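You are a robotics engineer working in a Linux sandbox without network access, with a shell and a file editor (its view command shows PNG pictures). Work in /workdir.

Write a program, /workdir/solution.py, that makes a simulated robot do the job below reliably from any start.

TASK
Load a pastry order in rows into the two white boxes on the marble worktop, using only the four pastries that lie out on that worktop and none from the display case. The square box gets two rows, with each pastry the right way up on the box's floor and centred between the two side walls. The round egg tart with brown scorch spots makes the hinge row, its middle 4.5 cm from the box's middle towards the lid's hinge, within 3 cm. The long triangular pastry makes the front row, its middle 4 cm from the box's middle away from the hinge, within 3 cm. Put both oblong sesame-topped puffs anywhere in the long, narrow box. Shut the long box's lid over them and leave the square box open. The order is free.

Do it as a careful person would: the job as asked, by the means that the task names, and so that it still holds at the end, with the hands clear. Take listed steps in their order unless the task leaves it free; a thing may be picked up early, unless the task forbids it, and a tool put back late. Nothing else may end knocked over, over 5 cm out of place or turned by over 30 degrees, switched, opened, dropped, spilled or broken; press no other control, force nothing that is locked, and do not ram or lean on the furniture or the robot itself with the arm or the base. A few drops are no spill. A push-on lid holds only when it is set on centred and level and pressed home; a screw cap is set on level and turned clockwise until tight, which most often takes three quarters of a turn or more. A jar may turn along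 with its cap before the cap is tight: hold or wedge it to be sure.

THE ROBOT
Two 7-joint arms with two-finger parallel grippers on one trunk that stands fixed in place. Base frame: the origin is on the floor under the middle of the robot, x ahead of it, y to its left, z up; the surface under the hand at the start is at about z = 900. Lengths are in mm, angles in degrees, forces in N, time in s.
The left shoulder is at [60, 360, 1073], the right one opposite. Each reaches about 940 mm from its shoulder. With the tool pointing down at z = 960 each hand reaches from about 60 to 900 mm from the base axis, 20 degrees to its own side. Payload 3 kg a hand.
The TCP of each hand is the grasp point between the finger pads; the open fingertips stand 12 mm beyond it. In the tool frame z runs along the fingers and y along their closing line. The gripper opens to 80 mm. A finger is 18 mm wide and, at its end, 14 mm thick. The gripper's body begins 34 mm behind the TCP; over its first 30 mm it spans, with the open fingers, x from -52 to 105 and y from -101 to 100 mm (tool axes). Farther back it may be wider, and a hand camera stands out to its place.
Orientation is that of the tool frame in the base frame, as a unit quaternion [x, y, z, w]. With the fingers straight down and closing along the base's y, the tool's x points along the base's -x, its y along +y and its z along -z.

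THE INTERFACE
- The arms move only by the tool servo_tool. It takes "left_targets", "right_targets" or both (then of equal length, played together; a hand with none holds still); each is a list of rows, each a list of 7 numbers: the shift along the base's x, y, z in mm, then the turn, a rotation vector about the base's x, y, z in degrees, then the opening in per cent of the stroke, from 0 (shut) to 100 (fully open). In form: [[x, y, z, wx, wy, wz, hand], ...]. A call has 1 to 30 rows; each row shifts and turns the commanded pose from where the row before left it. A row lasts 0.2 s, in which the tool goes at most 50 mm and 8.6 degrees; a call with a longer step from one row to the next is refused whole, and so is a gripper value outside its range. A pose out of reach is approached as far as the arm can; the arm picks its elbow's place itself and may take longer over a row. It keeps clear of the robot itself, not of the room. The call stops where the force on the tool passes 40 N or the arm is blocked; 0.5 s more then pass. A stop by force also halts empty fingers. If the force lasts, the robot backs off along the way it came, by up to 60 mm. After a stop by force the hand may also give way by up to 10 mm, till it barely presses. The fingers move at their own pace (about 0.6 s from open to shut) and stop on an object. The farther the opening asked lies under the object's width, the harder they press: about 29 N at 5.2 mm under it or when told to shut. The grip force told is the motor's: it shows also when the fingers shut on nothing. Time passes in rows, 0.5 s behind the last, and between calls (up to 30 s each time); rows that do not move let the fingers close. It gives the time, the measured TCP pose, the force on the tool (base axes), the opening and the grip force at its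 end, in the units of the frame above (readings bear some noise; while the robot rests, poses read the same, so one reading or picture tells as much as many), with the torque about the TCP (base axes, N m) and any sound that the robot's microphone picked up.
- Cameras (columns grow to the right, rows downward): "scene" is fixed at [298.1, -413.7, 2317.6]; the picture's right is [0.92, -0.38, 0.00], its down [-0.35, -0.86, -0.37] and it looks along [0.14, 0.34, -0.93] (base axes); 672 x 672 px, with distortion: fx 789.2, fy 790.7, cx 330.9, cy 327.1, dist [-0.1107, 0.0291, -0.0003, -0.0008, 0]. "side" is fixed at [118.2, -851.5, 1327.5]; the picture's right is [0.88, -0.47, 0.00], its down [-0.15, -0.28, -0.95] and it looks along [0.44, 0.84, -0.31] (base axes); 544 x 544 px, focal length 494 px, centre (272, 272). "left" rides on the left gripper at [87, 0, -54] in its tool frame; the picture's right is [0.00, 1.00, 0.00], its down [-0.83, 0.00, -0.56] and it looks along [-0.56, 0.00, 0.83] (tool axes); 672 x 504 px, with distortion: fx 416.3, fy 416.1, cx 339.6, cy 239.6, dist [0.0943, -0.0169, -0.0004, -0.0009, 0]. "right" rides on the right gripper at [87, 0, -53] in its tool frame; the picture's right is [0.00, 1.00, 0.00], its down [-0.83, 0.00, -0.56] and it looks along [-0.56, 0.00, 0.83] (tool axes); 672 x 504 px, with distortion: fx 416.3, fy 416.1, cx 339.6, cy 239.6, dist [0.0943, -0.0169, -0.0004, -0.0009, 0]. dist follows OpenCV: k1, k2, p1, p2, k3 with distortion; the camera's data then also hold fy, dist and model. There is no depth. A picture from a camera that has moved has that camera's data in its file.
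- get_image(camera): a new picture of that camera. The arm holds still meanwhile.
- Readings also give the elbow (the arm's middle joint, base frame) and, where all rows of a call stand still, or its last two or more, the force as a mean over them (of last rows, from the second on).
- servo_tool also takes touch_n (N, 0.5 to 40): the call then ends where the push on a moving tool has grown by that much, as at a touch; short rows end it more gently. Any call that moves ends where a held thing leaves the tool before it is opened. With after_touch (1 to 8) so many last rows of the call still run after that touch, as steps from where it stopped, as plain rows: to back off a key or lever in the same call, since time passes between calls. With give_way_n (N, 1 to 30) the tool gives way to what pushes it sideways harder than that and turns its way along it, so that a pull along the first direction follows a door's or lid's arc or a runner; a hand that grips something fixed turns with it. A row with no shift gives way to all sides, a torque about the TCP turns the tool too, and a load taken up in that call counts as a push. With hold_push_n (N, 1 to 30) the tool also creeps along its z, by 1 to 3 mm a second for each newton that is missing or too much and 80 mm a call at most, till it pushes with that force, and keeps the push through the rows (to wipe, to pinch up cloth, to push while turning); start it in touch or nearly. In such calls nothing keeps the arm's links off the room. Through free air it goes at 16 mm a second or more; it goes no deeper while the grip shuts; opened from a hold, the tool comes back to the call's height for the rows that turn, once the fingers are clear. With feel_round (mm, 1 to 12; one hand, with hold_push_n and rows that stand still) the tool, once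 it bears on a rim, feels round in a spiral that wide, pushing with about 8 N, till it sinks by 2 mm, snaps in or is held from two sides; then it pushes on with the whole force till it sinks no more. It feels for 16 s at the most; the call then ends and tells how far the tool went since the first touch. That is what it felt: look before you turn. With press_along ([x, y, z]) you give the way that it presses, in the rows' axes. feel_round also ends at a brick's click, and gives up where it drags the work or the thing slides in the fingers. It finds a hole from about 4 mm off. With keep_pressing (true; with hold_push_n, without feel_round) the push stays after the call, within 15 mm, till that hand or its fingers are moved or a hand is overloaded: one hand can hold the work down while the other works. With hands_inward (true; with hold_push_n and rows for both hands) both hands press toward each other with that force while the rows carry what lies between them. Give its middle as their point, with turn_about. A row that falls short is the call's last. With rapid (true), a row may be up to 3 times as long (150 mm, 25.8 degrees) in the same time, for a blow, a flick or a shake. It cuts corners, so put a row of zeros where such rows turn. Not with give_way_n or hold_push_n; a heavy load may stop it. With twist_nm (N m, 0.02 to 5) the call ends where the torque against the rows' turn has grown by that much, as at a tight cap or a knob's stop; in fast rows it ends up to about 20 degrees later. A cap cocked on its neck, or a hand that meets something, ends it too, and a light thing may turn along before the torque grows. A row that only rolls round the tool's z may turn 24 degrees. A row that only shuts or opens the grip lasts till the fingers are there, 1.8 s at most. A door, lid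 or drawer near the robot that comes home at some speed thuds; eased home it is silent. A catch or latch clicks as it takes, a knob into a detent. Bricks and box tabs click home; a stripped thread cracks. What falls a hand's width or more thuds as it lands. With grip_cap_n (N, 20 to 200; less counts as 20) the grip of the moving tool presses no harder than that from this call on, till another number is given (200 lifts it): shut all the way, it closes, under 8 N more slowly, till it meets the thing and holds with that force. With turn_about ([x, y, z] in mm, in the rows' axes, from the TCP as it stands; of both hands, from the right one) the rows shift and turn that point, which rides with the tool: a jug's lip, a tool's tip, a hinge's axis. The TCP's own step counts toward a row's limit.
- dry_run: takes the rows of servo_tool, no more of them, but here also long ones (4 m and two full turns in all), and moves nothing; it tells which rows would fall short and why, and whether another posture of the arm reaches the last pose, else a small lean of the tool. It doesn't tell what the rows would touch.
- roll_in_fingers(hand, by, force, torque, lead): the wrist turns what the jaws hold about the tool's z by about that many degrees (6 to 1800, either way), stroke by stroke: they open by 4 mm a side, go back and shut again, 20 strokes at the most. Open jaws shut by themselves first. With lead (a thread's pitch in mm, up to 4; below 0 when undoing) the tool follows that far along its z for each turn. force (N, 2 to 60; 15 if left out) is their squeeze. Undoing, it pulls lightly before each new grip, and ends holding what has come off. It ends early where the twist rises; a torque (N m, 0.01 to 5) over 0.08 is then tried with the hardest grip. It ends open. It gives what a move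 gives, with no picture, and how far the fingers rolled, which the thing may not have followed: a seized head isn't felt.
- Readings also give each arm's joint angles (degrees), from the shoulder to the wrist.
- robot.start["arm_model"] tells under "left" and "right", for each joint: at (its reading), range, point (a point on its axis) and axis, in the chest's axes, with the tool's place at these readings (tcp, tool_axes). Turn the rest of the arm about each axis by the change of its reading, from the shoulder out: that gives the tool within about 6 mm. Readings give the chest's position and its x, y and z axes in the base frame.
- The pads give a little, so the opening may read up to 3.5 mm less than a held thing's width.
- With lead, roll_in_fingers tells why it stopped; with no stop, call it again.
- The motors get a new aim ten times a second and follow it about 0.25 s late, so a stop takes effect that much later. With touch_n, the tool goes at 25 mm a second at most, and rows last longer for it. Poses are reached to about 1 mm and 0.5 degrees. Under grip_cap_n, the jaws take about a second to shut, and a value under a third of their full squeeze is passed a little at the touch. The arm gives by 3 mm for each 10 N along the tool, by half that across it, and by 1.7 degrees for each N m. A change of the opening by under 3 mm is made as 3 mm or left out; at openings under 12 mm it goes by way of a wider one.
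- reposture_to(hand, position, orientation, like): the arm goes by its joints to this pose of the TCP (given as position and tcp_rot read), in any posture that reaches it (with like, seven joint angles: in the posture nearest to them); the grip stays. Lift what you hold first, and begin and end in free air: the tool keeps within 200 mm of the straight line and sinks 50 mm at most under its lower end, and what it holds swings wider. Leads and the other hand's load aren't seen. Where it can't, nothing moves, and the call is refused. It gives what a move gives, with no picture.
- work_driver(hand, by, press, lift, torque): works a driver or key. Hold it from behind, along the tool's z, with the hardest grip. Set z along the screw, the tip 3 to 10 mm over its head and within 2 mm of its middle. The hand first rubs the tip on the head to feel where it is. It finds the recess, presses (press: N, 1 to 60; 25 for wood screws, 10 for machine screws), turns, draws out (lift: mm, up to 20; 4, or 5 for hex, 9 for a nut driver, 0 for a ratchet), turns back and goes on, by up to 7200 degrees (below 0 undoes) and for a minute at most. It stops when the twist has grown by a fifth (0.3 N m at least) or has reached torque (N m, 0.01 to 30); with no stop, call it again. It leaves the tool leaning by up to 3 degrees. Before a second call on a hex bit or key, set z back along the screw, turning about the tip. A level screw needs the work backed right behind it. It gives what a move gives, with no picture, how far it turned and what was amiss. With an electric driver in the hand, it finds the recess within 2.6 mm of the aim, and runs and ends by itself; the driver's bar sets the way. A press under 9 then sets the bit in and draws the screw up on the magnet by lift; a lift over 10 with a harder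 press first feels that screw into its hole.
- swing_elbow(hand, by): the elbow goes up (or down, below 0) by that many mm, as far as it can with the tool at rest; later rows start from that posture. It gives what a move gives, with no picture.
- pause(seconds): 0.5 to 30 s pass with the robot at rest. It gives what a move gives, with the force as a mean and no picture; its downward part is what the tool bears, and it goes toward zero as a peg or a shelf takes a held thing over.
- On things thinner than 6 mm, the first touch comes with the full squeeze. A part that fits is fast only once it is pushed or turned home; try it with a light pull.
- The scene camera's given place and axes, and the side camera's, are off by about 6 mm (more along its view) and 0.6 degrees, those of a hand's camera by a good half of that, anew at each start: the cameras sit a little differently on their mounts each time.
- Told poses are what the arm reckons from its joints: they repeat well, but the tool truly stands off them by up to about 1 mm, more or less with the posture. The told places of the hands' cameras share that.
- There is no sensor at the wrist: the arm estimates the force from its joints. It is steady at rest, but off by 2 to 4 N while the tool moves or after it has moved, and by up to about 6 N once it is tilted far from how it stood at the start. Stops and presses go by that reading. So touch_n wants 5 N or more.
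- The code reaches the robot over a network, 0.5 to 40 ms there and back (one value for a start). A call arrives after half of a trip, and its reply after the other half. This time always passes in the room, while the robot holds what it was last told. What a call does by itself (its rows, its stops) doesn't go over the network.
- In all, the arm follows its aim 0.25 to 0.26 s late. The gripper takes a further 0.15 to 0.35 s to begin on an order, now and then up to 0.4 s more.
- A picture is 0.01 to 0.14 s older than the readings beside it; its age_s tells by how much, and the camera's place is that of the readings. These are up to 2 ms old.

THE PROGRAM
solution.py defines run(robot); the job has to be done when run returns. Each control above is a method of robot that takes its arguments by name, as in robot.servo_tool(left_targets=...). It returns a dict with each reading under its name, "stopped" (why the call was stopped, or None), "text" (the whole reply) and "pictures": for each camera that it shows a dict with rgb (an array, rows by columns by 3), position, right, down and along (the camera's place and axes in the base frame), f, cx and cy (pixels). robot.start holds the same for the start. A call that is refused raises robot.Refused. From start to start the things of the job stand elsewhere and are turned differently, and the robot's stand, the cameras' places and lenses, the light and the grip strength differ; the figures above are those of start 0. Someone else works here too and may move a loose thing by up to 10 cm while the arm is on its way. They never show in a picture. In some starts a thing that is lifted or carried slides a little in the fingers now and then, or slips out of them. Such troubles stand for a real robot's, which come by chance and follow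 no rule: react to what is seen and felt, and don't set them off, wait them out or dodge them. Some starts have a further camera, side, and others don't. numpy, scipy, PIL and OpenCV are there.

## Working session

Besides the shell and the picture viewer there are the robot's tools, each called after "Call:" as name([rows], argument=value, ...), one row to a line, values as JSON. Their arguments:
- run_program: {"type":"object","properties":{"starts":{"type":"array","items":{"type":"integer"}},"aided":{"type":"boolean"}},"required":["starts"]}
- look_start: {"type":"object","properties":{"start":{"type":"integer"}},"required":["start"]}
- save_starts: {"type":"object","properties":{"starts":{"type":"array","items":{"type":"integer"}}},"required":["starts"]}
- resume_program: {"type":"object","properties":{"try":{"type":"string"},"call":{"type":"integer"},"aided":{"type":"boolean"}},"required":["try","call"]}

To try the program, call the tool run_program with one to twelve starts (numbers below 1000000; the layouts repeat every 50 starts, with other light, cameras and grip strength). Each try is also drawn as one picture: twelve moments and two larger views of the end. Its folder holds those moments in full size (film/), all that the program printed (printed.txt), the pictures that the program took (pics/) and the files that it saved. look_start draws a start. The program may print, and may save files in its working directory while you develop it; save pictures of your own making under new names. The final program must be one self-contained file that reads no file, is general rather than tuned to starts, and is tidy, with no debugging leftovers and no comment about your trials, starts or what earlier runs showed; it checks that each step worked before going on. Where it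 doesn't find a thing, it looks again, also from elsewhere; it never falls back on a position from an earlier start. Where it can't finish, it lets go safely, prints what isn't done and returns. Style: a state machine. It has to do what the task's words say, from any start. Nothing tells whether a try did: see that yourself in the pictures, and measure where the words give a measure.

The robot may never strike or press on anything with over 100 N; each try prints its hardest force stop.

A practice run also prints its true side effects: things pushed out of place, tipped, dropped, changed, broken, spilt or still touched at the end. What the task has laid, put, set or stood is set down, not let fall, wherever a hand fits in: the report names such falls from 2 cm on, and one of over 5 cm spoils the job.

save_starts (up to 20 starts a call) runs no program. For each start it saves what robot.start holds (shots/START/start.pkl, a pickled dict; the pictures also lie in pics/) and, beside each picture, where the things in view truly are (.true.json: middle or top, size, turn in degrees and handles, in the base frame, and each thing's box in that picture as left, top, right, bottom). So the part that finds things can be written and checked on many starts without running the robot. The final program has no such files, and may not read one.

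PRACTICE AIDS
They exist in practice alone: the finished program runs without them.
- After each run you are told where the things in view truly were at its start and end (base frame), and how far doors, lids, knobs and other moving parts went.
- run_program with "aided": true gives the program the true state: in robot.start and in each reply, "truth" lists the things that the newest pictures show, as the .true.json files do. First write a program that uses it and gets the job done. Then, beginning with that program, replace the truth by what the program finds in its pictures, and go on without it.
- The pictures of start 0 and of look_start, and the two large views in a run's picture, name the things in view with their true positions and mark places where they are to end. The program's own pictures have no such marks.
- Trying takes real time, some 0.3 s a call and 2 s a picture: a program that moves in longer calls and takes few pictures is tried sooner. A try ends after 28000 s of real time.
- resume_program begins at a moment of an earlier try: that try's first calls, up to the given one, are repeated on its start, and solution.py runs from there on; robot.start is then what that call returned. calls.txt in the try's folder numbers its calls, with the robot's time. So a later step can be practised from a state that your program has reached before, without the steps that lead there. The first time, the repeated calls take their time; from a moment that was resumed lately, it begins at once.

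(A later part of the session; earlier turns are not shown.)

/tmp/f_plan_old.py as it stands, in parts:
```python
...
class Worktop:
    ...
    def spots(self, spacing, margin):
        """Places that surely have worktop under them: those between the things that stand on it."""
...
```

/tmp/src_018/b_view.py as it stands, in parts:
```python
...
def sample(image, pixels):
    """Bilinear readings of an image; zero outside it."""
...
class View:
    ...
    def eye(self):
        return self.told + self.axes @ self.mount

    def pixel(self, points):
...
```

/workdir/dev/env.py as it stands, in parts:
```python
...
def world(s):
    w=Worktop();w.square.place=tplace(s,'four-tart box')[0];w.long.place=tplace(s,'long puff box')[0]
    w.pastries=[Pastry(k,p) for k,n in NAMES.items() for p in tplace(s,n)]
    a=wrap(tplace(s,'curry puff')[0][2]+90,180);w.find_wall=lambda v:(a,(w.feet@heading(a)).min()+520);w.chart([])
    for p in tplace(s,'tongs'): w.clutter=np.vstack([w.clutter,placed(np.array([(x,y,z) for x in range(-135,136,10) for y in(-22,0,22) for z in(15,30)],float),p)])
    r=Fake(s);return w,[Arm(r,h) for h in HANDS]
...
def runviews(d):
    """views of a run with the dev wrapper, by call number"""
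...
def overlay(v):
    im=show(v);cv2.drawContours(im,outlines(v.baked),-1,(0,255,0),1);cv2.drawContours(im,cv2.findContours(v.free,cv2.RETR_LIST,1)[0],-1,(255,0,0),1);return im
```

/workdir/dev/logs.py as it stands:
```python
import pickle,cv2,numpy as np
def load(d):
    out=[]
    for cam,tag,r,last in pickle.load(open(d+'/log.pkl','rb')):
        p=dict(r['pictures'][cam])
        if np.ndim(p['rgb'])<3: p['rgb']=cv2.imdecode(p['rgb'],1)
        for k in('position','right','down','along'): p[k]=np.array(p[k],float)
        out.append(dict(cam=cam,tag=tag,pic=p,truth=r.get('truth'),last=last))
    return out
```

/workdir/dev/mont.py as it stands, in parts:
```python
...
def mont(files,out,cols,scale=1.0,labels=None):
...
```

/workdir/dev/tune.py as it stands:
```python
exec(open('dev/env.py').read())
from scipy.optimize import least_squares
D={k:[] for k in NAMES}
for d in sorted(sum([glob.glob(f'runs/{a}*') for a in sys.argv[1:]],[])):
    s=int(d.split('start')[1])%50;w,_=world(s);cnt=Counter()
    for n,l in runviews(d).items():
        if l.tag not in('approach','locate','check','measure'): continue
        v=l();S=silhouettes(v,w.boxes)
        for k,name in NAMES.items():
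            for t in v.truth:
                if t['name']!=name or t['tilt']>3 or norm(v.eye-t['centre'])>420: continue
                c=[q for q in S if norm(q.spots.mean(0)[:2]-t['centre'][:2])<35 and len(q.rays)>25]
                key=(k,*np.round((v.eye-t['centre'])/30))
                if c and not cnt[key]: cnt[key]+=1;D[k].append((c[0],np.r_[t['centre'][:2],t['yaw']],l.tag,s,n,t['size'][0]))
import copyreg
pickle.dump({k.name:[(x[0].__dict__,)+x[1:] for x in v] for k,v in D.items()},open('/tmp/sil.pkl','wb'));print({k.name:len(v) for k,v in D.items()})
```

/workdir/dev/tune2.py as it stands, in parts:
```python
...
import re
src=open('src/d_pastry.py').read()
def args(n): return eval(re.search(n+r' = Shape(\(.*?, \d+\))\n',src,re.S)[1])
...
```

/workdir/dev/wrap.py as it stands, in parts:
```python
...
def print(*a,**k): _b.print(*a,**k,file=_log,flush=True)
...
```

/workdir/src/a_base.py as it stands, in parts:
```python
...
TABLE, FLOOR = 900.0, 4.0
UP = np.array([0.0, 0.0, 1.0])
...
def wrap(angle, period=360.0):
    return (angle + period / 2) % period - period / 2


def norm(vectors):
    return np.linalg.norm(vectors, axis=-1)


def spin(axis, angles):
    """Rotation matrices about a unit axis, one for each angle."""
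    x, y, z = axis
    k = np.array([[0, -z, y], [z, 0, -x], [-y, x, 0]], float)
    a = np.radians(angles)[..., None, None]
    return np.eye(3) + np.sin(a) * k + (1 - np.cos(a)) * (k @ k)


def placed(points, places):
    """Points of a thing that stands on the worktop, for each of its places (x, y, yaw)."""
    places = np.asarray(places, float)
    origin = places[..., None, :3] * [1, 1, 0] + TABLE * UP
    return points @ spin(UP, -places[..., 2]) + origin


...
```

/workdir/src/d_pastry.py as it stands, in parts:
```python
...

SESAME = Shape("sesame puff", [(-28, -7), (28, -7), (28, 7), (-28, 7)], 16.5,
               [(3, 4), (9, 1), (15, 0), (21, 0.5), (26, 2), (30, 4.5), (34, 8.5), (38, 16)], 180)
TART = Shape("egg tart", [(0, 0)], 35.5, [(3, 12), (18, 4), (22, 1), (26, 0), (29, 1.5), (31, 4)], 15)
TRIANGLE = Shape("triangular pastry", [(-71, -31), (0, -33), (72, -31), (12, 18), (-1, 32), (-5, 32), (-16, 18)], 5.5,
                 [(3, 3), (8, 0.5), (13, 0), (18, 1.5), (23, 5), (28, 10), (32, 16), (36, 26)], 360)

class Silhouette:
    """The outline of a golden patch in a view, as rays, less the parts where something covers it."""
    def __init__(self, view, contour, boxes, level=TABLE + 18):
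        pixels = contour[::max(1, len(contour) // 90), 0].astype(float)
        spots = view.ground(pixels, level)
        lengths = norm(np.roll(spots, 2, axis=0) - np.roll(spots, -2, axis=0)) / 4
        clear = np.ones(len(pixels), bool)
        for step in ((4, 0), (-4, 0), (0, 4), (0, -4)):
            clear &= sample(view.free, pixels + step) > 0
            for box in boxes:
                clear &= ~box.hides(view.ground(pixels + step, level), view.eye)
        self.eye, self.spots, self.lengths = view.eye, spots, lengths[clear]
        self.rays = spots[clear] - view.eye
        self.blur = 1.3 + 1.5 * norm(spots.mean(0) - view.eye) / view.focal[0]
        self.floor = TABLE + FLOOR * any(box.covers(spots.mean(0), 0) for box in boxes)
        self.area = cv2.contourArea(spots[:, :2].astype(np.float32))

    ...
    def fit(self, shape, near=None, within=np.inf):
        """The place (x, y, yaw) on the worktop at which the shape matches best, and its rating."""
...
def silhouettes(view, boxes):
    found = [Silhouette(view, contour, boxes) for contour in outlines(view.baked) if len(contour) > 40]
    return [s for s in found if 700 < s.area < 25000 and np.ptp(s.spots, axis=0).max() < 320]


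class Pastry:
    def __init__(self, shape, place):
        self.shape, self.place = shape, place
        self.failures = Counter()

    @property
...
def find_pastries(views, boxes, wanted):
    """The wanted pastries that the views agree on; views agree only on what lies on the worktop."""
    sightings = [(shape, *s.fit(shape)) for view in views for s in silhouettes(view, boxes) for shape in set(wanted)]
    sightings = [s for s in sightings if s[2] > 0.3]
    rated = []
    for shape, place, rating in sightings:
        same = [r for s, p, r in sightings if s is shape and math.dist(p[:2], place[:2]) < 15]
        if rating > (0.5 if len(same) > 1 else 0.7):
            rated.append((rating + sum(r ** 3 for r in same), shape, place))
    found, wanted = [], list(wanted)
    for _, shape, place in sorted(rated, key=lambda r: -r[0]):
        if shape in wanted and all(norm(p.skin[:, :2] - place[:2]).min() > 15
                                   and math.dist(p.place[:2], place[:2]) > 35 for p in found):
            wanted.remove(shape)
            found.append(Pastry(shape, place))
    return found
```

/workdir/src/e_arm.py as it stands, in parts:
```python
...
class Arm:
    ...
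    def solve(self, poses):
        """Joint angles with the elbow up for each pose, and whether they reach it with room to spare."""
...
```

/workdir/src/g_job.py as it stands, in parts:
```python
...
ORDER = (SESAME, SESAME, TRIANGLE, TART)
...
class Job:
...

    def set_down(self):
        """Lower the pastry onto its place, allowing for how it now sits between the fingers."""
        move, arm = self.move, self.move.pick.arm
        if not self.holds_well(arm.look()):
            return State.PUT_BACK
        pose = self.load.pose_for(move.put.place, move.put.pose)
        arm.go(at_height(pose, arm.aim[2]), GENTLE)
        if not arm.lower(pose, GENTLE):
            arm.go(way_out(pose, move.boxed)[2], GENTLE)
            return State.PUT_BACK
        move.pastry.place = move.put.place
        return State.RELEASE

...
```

```bash
cd /workdir && export OMP_NUM_THREADS=1 OPENBLAS_NUM_THREADS=1; python - <<'EOF'
exec(open('dev/env.py').read())
D=pickle.load(open('/tmp/sil.pkl','rb'))['sesame puff']
R={22:'018_start22',0:'020_start0',11:'020_start11',4:'020_start4',15:'020_start15'};ims=[];lab=[]
def sl(x): u=x[0]['eye']-np.r_[x[1][:2],915];return norm(u[:2])/u[2]
print([(x[5]) for x in D][:12])
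pick=[]
for size in sorted(set(x[5] for x in D)):
    L=[x for x in D if x[5]==size and x[0]['floor']==900];L.sort(key=sl);pick+=L[:2]+[x for x in L if x[2]=='approach'][::4][:3]
for d,p,tag,s,n,size in pick:
    v=runviews(R[s])[n]();g=np.dstack([*np.meshgrid(np.arange(-70,70,.4),np.arange(-45,45,.4)),np.full((225,350),12.)])
    P=placed(g.reshape(-1,3),p).reshape(g.shape);im=sample(overlay(v),v.pixel(P)).copy()
    cv2.rectangle(im,(int((70-size/2)/.4),int(21.5/.4)),(int((70+size/2)/.4),int(68.5/.4)),(0,0,255));u=(v.eye-np.r_[p[:2],912])@spin(UP,p[2])
    ims.append(im);lab.append(f'{size:.0f} {u.round().astype(int).tolist()}')
mont(ims,'/tmp/m.png',5,1,lab)
EOF
```

```text
[91.0, 91.0, 91.0, 91.0, 88.0, 91.0, 88.0, 91.0, 88.0, 88.0, 88.0, 91.0]Traceback (most recent call last):
  File "<stdin>", line 10, in <module>
KeyError: 22
```

View /tmp/m.png

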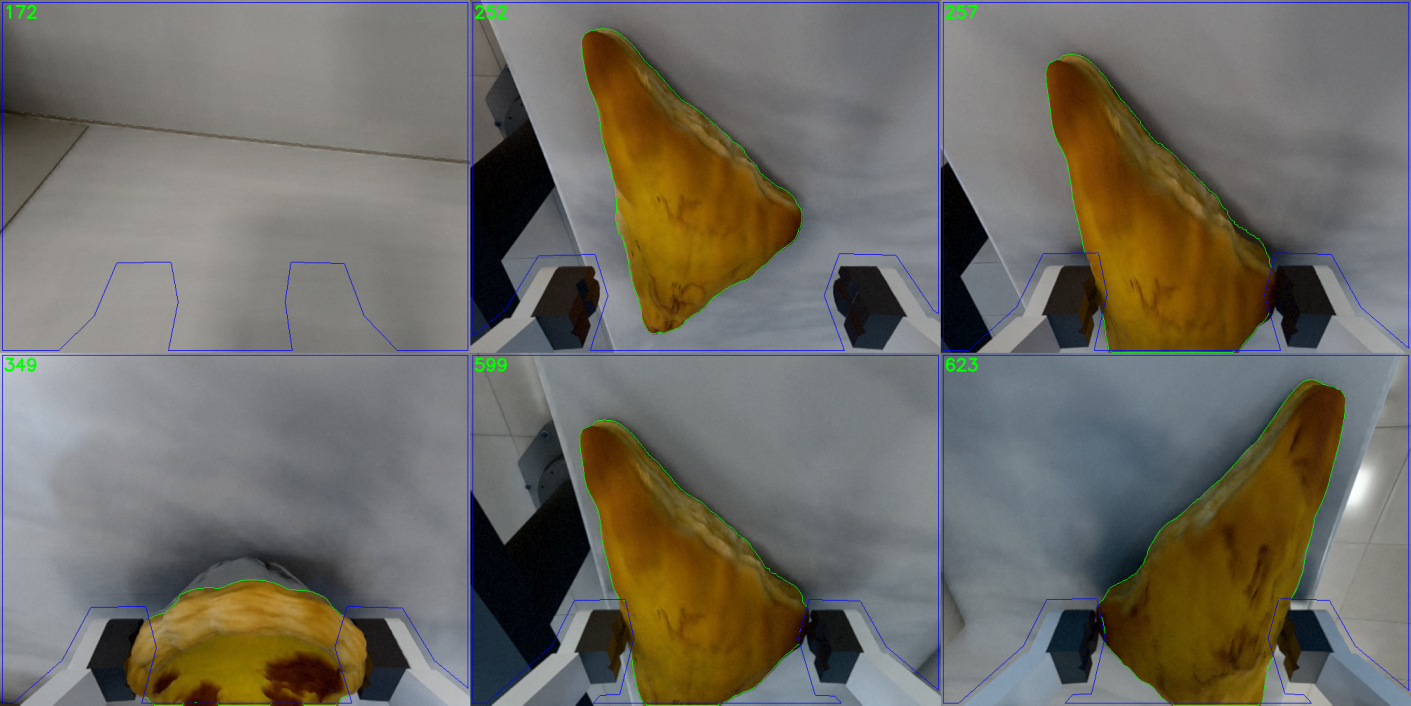

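```bash
cd /workdir && export OMP_NUM_THREADS=1 OPENBLAS_NUM_THREADS=1; sed -i 's/l.tag,s,n,t/l.tag,d,n,t/' dev/tune.py; python dev/tune.py 018 020; python - <<'EOF'
exec(open('dev/env.py').read())
D=pickle.load(open('/tmp/sil.pkl','rb'))['sesame puff'];ims=[];lab=[]
def sl(x): u=x[0]['eye']-np.r_[x[1][:2],915];return norm(u[:2])/u[2]
pick=[]
for size in sorted(set(x[5] for x in D)):
    L=[x for x in D if x[5]==size and x[0]['floor']==900];L.sort(key=sl);pick+=L[:2]+[x for x in L if x[2]=='approach'][::4][:3]
for d,p,tag,s,n,size in pick:
    v=runviews(s)[n]();g=np.dstack([*np.meshgrid(np.arange(-70,70,.4),np.arange(-45,45,.4)),np.full((225,350),12.)])
    P=placed(g.reshape(-1,3),p).reshape(g.shape);im=sample(overlay(v),v.pixel(P)).copy()
    cv2.rectangle(im,(int((70-size/2)/.4),int(21.5/.4)),(int((70+size/2)/.4),int(68.5/.4)),(0,0,255));u=(v.eye-np.r_[p[:2],912])@spin(UP,p[2])
    ims.append(im);lab.append(f'{size:.0f} {u.round().astype(int).tolist()}')
mont(ims,'/tmp/m2.png',5,1,lab)
EOF
```

```text
{'sesame puff': 62, 'egg tart': 21, 'triangular pastry': 51}
```

View /tmp/m2.png

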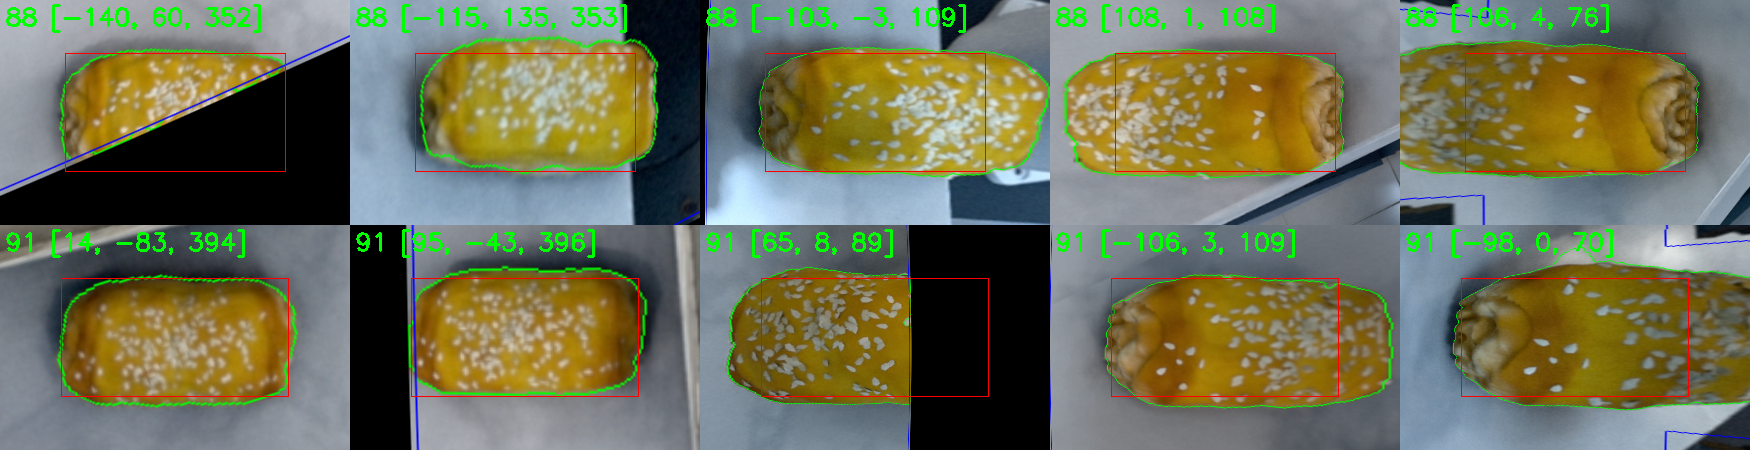

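```bash
cd /workdir && export OMP_NUM_THREADS=1 OPENBLAS_NUM_THREADS=1; python - <<'EOF'
import sys;sys.path.insert(0,'dev');from sub import sub
f='src/d_pastry.py'
sub(f,'''        self.blur = 1.3 + 1.5 * norm(spots.mean(0) - view.eye) / view.focal[0]
''','''        # The far side is only the horizon of the pastry's top, so it tells less about its place.
        outward = spots[clear] - spots.mean(0)
        slant = np.maximum((outward * self.rays).sum(1) / (norm(outward) * (view.eye[2] - level) + 1), 0)
        self.blur = 1.3 + 1.5 * norm(spots.mean(0) - view.eye) / view.focal[0] + 1.5 * np.minimum(slant, 3)
''')
sub(f,'''[(-28, -7), (28, -7), (28, 7), (-28, 7)], 16.5,
               [(3, 4), (9, 1), (15, 0), (21, 0.5), (26, 2), (30, 4.5), (34, 8.5), (38, 16)]''','''[(-28, -7), (28, -7), (28, 7), (-28, 7)], 16.5,
               [(3, 2), (9, 0), (15, 0), (21, 0.5), (26, 2.5), (30, 6), (34, 12), (38, 19)]''')
sub(f,'''35.5, [(3, 12), (18, 4), (22, 1), (26, 0), (29, 1.5), (31, 4)]''','''36.2, [(3, 13), (18, 4.5), (22, 0.5), (26, 0), (29, 2), (31, 4)]''')
sub(f,'''[(-71, -31), (0, -33), (72, -31), (12, 18), (-1, 32), (-5, 32), (-16, 18)], 5.5,
                 [(3, 3), (8, 0.5), (13, 0), (18, 1.5), (23, 5), (28, 10), (32, 16), (36, 26)]''','''[(-72, -31), (0, -33.5), (73, -31.5), (12, 19), (-2, 31.5), (-7, 32), (-19, 21)], 5.2,
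                 [(3, 0.5), (8, 0), (13, 0), (18, 3), (23, 6), (28, 11), (32, 17), (36, 26)]''')
EOF
python dev/tune.py 018 020 && python dev/tune2.py
```

```text
{'sesame puff': 62, 'egg tart': 21, 'triangular pastry': 51}
SESAME
   hover 34 mean [1.6 0.2 0.6 0.7 1. ] sd [2.2 1.2 1.5 2.6] max [8.2 3.6 6.9] rt [0.3  0.9  1.03]
   far 17 mean [ 1.8  0.  -0.   1.   0.8] sd [1.2 1.8 0.8 2.4] max [4.5 5.2 1.4] rt [0.42 0.65 0.93]
   box 11 mean [ 1.1  0.1 -0.9 -0.3  0.7] sd [0.6 2.3 5.8 2.1] max [ 2.3  5.5 18.4] rt [0.28 0.56 0.67]
   [27.9, 7.3] 15.8 [(3, 1.1), (9, -0.9), (15, -0.7), (21, -0.3), (26, 2.4), (30, 6.9), (34, 13.0), (38, 19.8)]
   hover 34 mean [ 1.1  0.2  0.7 -0.1  1. ] sd [1.8 1.3 1.8 2.1] max [5.7 4.2 7.6] rt [0.3  0.93 1.04]
   far 17 mean [ 1.7 -0.1 -0.   0.6  0.9] sd [1.1 1.7 0.7 2.3] max [4.6 4.4 1.5] rt [0.42 0.66 0.95]
   box 11 mean [ 1.1 -0.1 -0.5 -0.3  0.7] sd [0.6 2.4 5.7 2.2] max [ 2.2  6.2 18. ] rt [0.28 0.57 0.77]
TART
   hover 8 mean [-0.1  0.5  0.   0.3  1.1] sd [0.3 0.6 0.  0.7] max [0.6 1.3 0. ] rt [1.03 1.03 1.05]
   far 3 mean [ 0.3  0.1  0.  -0.8  0.8] sd [1.8 1.6 0.  1.5] max [2.8 2.2 0. ] rt [0.45 0.59 0.81]
   box 10 mean [ 0.5  0.1  0.  -0.2  0.9] sd [1.2 1.1 0.  1.2] max [2.4 2.3 0. ] rt [0.46 0.82 0.84]
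   [] 36.0 [(3, 14.0), (18, 4.7), (22, 0.0), (26, -0.4), (29, 1.9), (31, 3.9)]
   hover 8 mean [-0.   0.5  0.   0.1  1.1] sd [0.3 0.4 0.  0.6] max [0.5 1.  0. ] rt [1.03 1.04 1.07]
   far 3 mean [ 0.3  0.1  0.  -0.9  0.8] sd [1.9 1.7 0.  1.6] max [2.9 2.3 0. ] rt [0.45 0.6  0.81]
   box 10 mean [ 0.6  0.1  0.  -0.3  0.9] sd [1.2 1.1 0.  1.2] max [2.5 2.4 0. ] rt [0.5  0.84 0.87]
TRIANGLE
   hover 13 mean [ 0.2 -0.2 -0.3  0.2  0.8] sd [0.5 0.5 0.3 0.5] max [1.3 0.9 0.7] rt [0.75 0.81 0.85]
   far 6 mean [-0.  -0.2 -0.1  0.   0.7] sd [0.3 0.9 0.6 0.5] max [0.4 2.1 1.1] rt [0.2  0.84 0.85]
   box 32 mean [-0.6 -0.5  1.1  0.6  0.6] sd [1.8 0.9 5.6 1.7] max [ 8.5  2.9 31.8] rt [0.07 0.45 0.62]
   [-72.6, -31.5, 0.5, -34.1, 73.6, -32.0, 12.2, 19.2, -2.1, 31.9, -8.0, 32.1, -19.1, 21.2] 4.7 [(3, 0.3), (8, -0.2), (13, 0.0), (18, 3.3), (23, 5.8), (28, 11.0), (32, 17.0), (36, 26.0)]
   hover 13 mean [ 0.2 -0.1 -0.3  0.1  0.8] sd [0.5 0.5 0.2 0.5] max [1.1 0.9 0.7] rt [0.74 0.81 0.85]
   far 6 mean [ 0.   0.   0.  -0.1  0.8] sd [0.2 1.  0.7 0.4] max [0.3 1.9 1.5] rt [0.2  0.83 0.85]
   box 32 mean [-0.6 -0.2  1.1  0.6  0.6] sd [2.3 0.9 5.6 2.2] max [11.7  2.6 32.1] rt [0.07 0.45 0.63]
```

```bash
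cd /workdir && export OMP_NUM_THREADS=1 OPENBLAS_NUM_THREADS=1; python - <<'EOF'
import sys;sys.path.insert(0,'dev');from sub import sub
sub('src/d_pastry.py','[(3, 2), (9, 0), (15, 0), (21, 0.5), (26, 2.5), (30, 6), (34, 12), (38, 19)]','[(3, 1.8), (9, 0), (15, 0), (21, 0.4), (26, 3), (30, 7.5), (34, 13.5), (38, 20)]')
sub('src/d_pastry.py','7)], 16.5,','7)], 16.8,')
exec(open('dev/env.py').read())
D=pickle.load(open('/tmp/sil.pkl','rb'))['sesame puff']
for d,p,tag,s,n,size in D:
    if tag!='approach' or d['floor']>900: continue
    o=Silhouette.__new__(Silhouette);o.__dict__=d;q,rt=o.fit(SESAME,p,15);e=(np.r_[(q-p)[:2],0]@spin(UP,p[2]))[:2]
    print(s[9:],n,int(size),((o.eye-np.r_[p[:2],912])@spin(UP,p[2])).round().astype(int).tolist(),e.round(1).tolist(),round(wrap(q[2]-p[2],180),1),round(rt,2),end=' | ')
EOF
```

```text
start11 20 91 [-105, 1, 109] [0.7, 0.3] 0.4 1.02 | start11 22 91 [-98, 0, 70] [1.8, 0.3] 0.1 1.09 | start22 20 91 [-182, -37, 107] [2.6, 2.0] 0.4 1.09 | start22 20 88 [-106, 3, 107] [1.9, 0.6] -0.2 1.0 | start22 22 91 [-176, -39, 68] [0.6, 4.3] 7.6 0.46 | start22 22 88 [-99, 2, 68] [2.9, 0.4] -0.9 1.17 | start22 44 88 [-107, 2, 107] [1.7, 0.4] -0.2 1.01 | start22 160 91 [-106, 3, 109] [0.9, 2.1] 0.2 1.02 | start22 162 91 [-101, 4, 71] [1.8, 2.1] 0.1 1.11 | start0 99 91 [283, 271, 111] [-5.6, -3.2] 0.9 0.29 | start0 99 88 [108, -1, 111] [-0.6, -0.4] 0.7 0.96 | start0 101 88 [101, -4, 71] [-1.5, -0.3] 0.1 1.14 | start0 150 91 [116, 0, 104] [0.2, 0.4] -0.3 1.05 | start0 152 91 [107, 1, 66] [0.3, 0.4] -0.4 1.19 | start11 96 91 [-103, 1, 109] [0.7, 0.2] 0.4 1.01 | start11 98 91 [-99, 0, 70] [1.4, 0.3] 0.0 1.1 | start11 144 88 [-103, -3, 109] [1.7, -0.5] 0.3 1.02 | start11 146 88 [-97, -1, 70] [2.9, -1.0] -0.8 1.22 | start15 111 91 [218, 45, 114] [0.9, -0.5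] 1.1 0.89 | start15 111 88 [114, 2, 114] [0.5, -0.3] 0.6 0.94 | start15 113 91 [212, 49, 76] [2.4, -3.1] 6.2 0.58 | start15 113 88 [106, 4, 76] [0.1, -0.4] 0.5 1.1 | start15 165 91 [129, 11, 92] [1.5, 0.1] 0.9 1.09 | start15 167 91 [113, 10, 55] [1.4, -0.4] 1.3 1.37 | start15 240 91 [130, 8, 87] [3.1, 0.3] 0.1 1.07 | start15 242 91 [113, 7, 51] [2.2, -0.2] 0.6 1.46 | start15 383 91 [113, 16, 52] [1.6, -0.1] 2.2 1.44 | start15 459 91 [65, 8, 89] [4.3, 1.2] 0.9 0.63 | start4 97 88 [108, 1, 108] [0.1, 0.3] -0.1 0.95 | start4 99 88 [113, -2, 106] [0.1, 0.5] -0.2 0.95 | start4 101 88 [104, -2, 68] [-0.5, 0.4] -0.4 1.18 | start4 148 91 [106, -9, 114] [1.3, 0.6] -1.0 0.91 | start4 152 91 [105, -8, 76] [1.0, 0.1] -0.6 0.76 | start4 154 91 [109, -8, 76] [6.7, 0.1] -0.2 0.73 | 
```

```bash
cd /workdir && export OMP_NUM_THREADS=1 OPENBLAS_NUM_THREADS=1; python - <<'EOF'
import sys;sys.path.insert(0,'dev');from sub import sub
f='src/d_pastry.py'
sub(f,'''        lengths = norm(np.roll(spots, 2, axis=0) - np.roll(spots, -2, axis=0)) / 4
''','''        runs = (np.roll(spots, 2, axis=0) - np.roll(spots, -2, axis=0)) / 4
''')
sub(f,'view.eye, spots, lengths[clear]','view.eye, spots, norm(runs[clear])')
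sub(f,'''        self.floor = ''','''        normals = np.cross(runs[clear], UP)[:, :2]
        self.weight = normals.T / ((self.lengths + 0.01) * self.blur ** 4) @ normals + 1e-3 * np.eye(2)
        self.floor = ''')
sub(f,'''        self.shape, self.place = shape, place
        self.failures = Counter()
''','''        self.shape, self.failures, self.tighter = shape, Counter(), 0
        self.expect(place)

    def expect(self, place):
        self.place, self.weight = place, np.zeros((2, 2))

    def see(self, place, weight):
        """Take in a sighting; earlier ones still count if they agree with it."""
        shift = (place - self.place)[:2]
        self.weight = weight + 0.7 * self.weight * (norm(shift) < 8)
        turn = 0 if self.shape is TART else wrap(place[2] - self.place[2], self.shape.symmetry)
        self.place = self.place + np.r_[np.linalg.solve(self.weight, weight @ shift), turn]

    @property
    def foot(self):
        return np.r_[self.place[:2], TABLE]
''')
s=open(f).read();s=s[:s.index('    sightings = [(shape')]+'''    sightings = [(shape, *s.fit(shape), s.weight) for view in views for s in silhouettes(view, boxes)
                 for shape in dict.fromkeys(wanted)]
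    sightings = sorted((s for s in sightings if s[2] > 0.3), key=lambda s: s[2])
    rated = []
    for shape, place, rating, _ in sightings:
        same = [(p, r, w) for s, p, r, w in sightings if s is shape and math.dist(p[:2], place[:2]) < 15]
        if rating > (0.5 if len(same) > 1 else 0.7):
            pastry = Pastry(shape, place)
            for other, _, weight in same:
                pastry.see(other, weight)
            rated.append((rating + sum(r ** 3 for _, r, _ in same), pastry))
    found, wanted = [], list(wanted)
    for _, pastry in sorted(rated, key=lambda r: -r[0]):
        if pastry.shape in wanted and all(norm((p.skin - pastry.foot)[:, :2]).min() > 15
                                          and norm(p.foot - pastry.foot) > 35 for p in found):
            wanted.remove(pastry.shape)
            found.append(pastry)
    return found


'''
open(f,'w').write(s)
exec(open('dev/env.py').read())
for d in('020_start0','020_start11','020_start4','020_start15'):
    w,_=world(int(d.split('start')[1]));R=runviews(d)
    V=[l() for l in R.values() if l.tag in('survey','measure')]
    F=find_pastries(V,w.boxes,ORDER)
    print(d,[(p.shape.name[:3],min(((p.place-q.place)[:2] for q in w.pastries),key=norm).round(1).tolist(),p.weight.trace().round(1)) for p in F])
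    for n,l in R.items():
        if l.tag=='set_down':
            v=l();b=min(w.boxes,key=lambda b:norm(b.place[:2]-v.tcp[:2]));t=[t for t in v.truth if t['name'] in('long puff box','four-tart box') and norm(np.array(t.get('centre',t.get('top')))[:2]-b.place[:2])<20]
            if t: b.place=np.r_[t[0].get('centre',t[0].get('top'))[:2],t[0]['yaw']]
            p,r=b.fit([v],b.place);p2,r2=b.fit([v],b.place+[20,25,8]);print('   ',n,b.name[:2],(np.r_[(p-b.place)[:2],0]@spin(UP,b.place[2]))[:2].round(1),round(p[2]-b.place[2],1),round(r,2),'wrong',round(r2,2),end='')
    print()
EOF
grep -h "in_place\|box #" runs/020*/out.txt | sed 's/  */ /g; s/z 901 tilt 0//; s/\[[^]]*\] lid [0-9]* changed//' | cut -c1-90 | paste - - 
```

```text
020_start0 [('ses', [-0.0, 0.6], np.float64(6.5)), ('egg', [0.2, 0.2], np.float64(4.2)), ('ses', [-1.3, 0.3], np.float64(5.8)), ('tri', [-1.5, -0.4], np.float64(6.2))]
    127 lo [1.2 1.1] -0.5 0.38 wrong 0.1    177 lo [-0.1  2.2] -0.0 0.37 wrong 0.17    289 sq [ 3.  -0.2] 1.1 0.46 wrong 0.07    437 sq [-0.2 -1.6] -0.3 0.44 wrong 0.18
020_start11 [('egg', [0.5, 2.9], np.float64(4.4)), ('ses', [-0.5, 2.9], np.float64(5.5)), ('tri', [-0.5, 2.6], np.float64(7.0)), ('ses', [-3.0, 2.9], np.float64(6.2))]
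    124 lo [-0.7  0.9] -0.5 0.43 wrong 0.15    173 lo [-0.6  0.7] -0.5 0.34 wrong 0.06    294 sq [ 2.3 -0.7] -0.1 0.36 wrong 0.11    353 sq [-0.7 -0.9] 0.1 0.41 wrong 0.1
020_start4 [('ses', [1.4, 6.1], np.float64(3.6)), ('ses', [-3.3, -6.0], np.float64(1.2)), ('egg', [2.5, -4.5], np.float64(1.6)), ('tri', [-1.9, -5.3], np.float64(5.3))]
    127 lo [0.9 1.6] -0.8 0.47 wrong 0.1
020_start15 [('ses', [-1.6, -0.2], np.float64(5.4)), ('ses', [-1.8, 1.4], np.float64(4.3)), ('tri', [-1.4, -0.2], np.float64(6.8)), ('egg', [0.2, 1.8], np.float64(2.4))]
    143 lo [0.2 0.9] 0.4 0.48 wrong 0.17    197 lo [ 0.6 -0.1] -0.5 0.55 wrong 0.45    274 lo [0.8 0.1] -0.2 0.55 wrong 0.19    349 lo [0.8 0.3] 0.2 0.47 wrong 0.21    416 lo [0.4 0.4] 0.2 0.57 wrong 0.1    508 lo [0.3 0.3] 0.4 0.53 wrong 0.11    761 sq [0.4 1.1] -1.3 0.51 wrong 0.2
 box #71 square box 0.56  [ 0.3 -1. 0.4] err [ 2. -0.3 0.4]  [115.0]	 box #93 long box 0.47  [-0.4 -1.3 0. ] err [ 0.8 -0.6 0.2]  [98.0]
 in_place #141 True 0.47 [2.6 0.2 1.2] err [-1.2 0.4 -1.8] 	 in_place #191 True 0.53 [3.2 0.3 0.7] err [-3.2 -0.6 -0.8] 
 box #203 long box 0.47  [4.4 0.1 0.6] err [ 1.2 -0.6 -0.2]  [98.0]	 in_place #300 True 0.56 [-1.9 1.4 -0.1] err [ 2. -0.3 0.4] 
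 in_place #329 True 0.29 [-0.4 0.4 -0.5] err [ 2. -0.3 0.4] 	 in_place #448 True 0.56 [ 0.4 0.9 -0.1] err [ 2. -0.3 0.4] 
 box #459 square box 0.57  [-0.7 -0.3 -0.1] err [ 1.2 -0.6 0.3]  [115.0]	 box #71 square box 0.54  [-0.6 0.7 -0.1] err [ 1.1 1.3 -0.4]  [115.0]
 box #90 long box 0.47  [0.2 1.2 0. ] err [ 0.6 0.6 -0.2]  [98.0]	 in_place #138 True 0.51 [ 0.8 -1.4 0.7] err [-0.4 1.6 -1.2] 
 in_place #187 True 0.53 [ 1.2 -2.9 0.9] err [-0.4 1.6 -1.2] 	 box #199 long box 0.44  [ 1.9 -1. 0.5] err [ 1.5 0.7 -0.7]  [98.0]
 in_place #305 True 0.48 [-1. -2.8 0.2] err [ 1.1 1.3 -0.4] 	 in_place #324 True 0.31 [-1.8 -1.4 0.3] err [ 1.1 1.3 -0.4] 
 in_place #364 True 0.52 [2.1 0. 0.4] err [ 1.1 1.3 -0.4] 	 box #374 square box 0.57  [ 0.2 -2. 0.3] err [ 1.3 -0.7 -0.1]  [115.0]
 box #75 square box 0.48  [-0.2 0.9 -0.2] err [ 0.4 1.4 -0.3]  [115.0]	 box #96 long box 0.59  [ 0.3 -0.6 0.4] err [-0.3 -0.8 0.4]  [98.0]
 in_place #157 True 0.28 [ 5.1 -0.6 -0.8] err [1.7 0.2 0.4] 	 in_place #526 True 0.33 [-0.3 0.3 -0.4] err [3.7 1.2 0.4] 
 box #538 long box 0.40  [-4.1 -1.1 -1. ] err [-0.4 0.1 -0.6]  [95.6]	 in_place #772 True 0.60 [-0.8 0.1 -0.1] err [ 0.4 1.4 -0.3] 
 in_place #794 True 0.41 [ 2. 5. -0.2] err [ 0.4 1.4 -0.3] 	 box #804 square box 0.44  [ 0.3 -0.3 -0.1] err [ 0.7 1.1 -0.4]  [115.0]
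 box #75 square box 0.19  [-2.5 -7.8 -0.2] err [-2.3 -2.5 -0.6]  [115.0]	 box #91 long box 0.38  [ 0.3 -6.9 -1.7] err [-0.9 -3.1 -1.2]  [98.0]
 in_place #141 True 0.49 [1.4 0. 1.4] err [-0.9 -1.1 -2.2] 	
```

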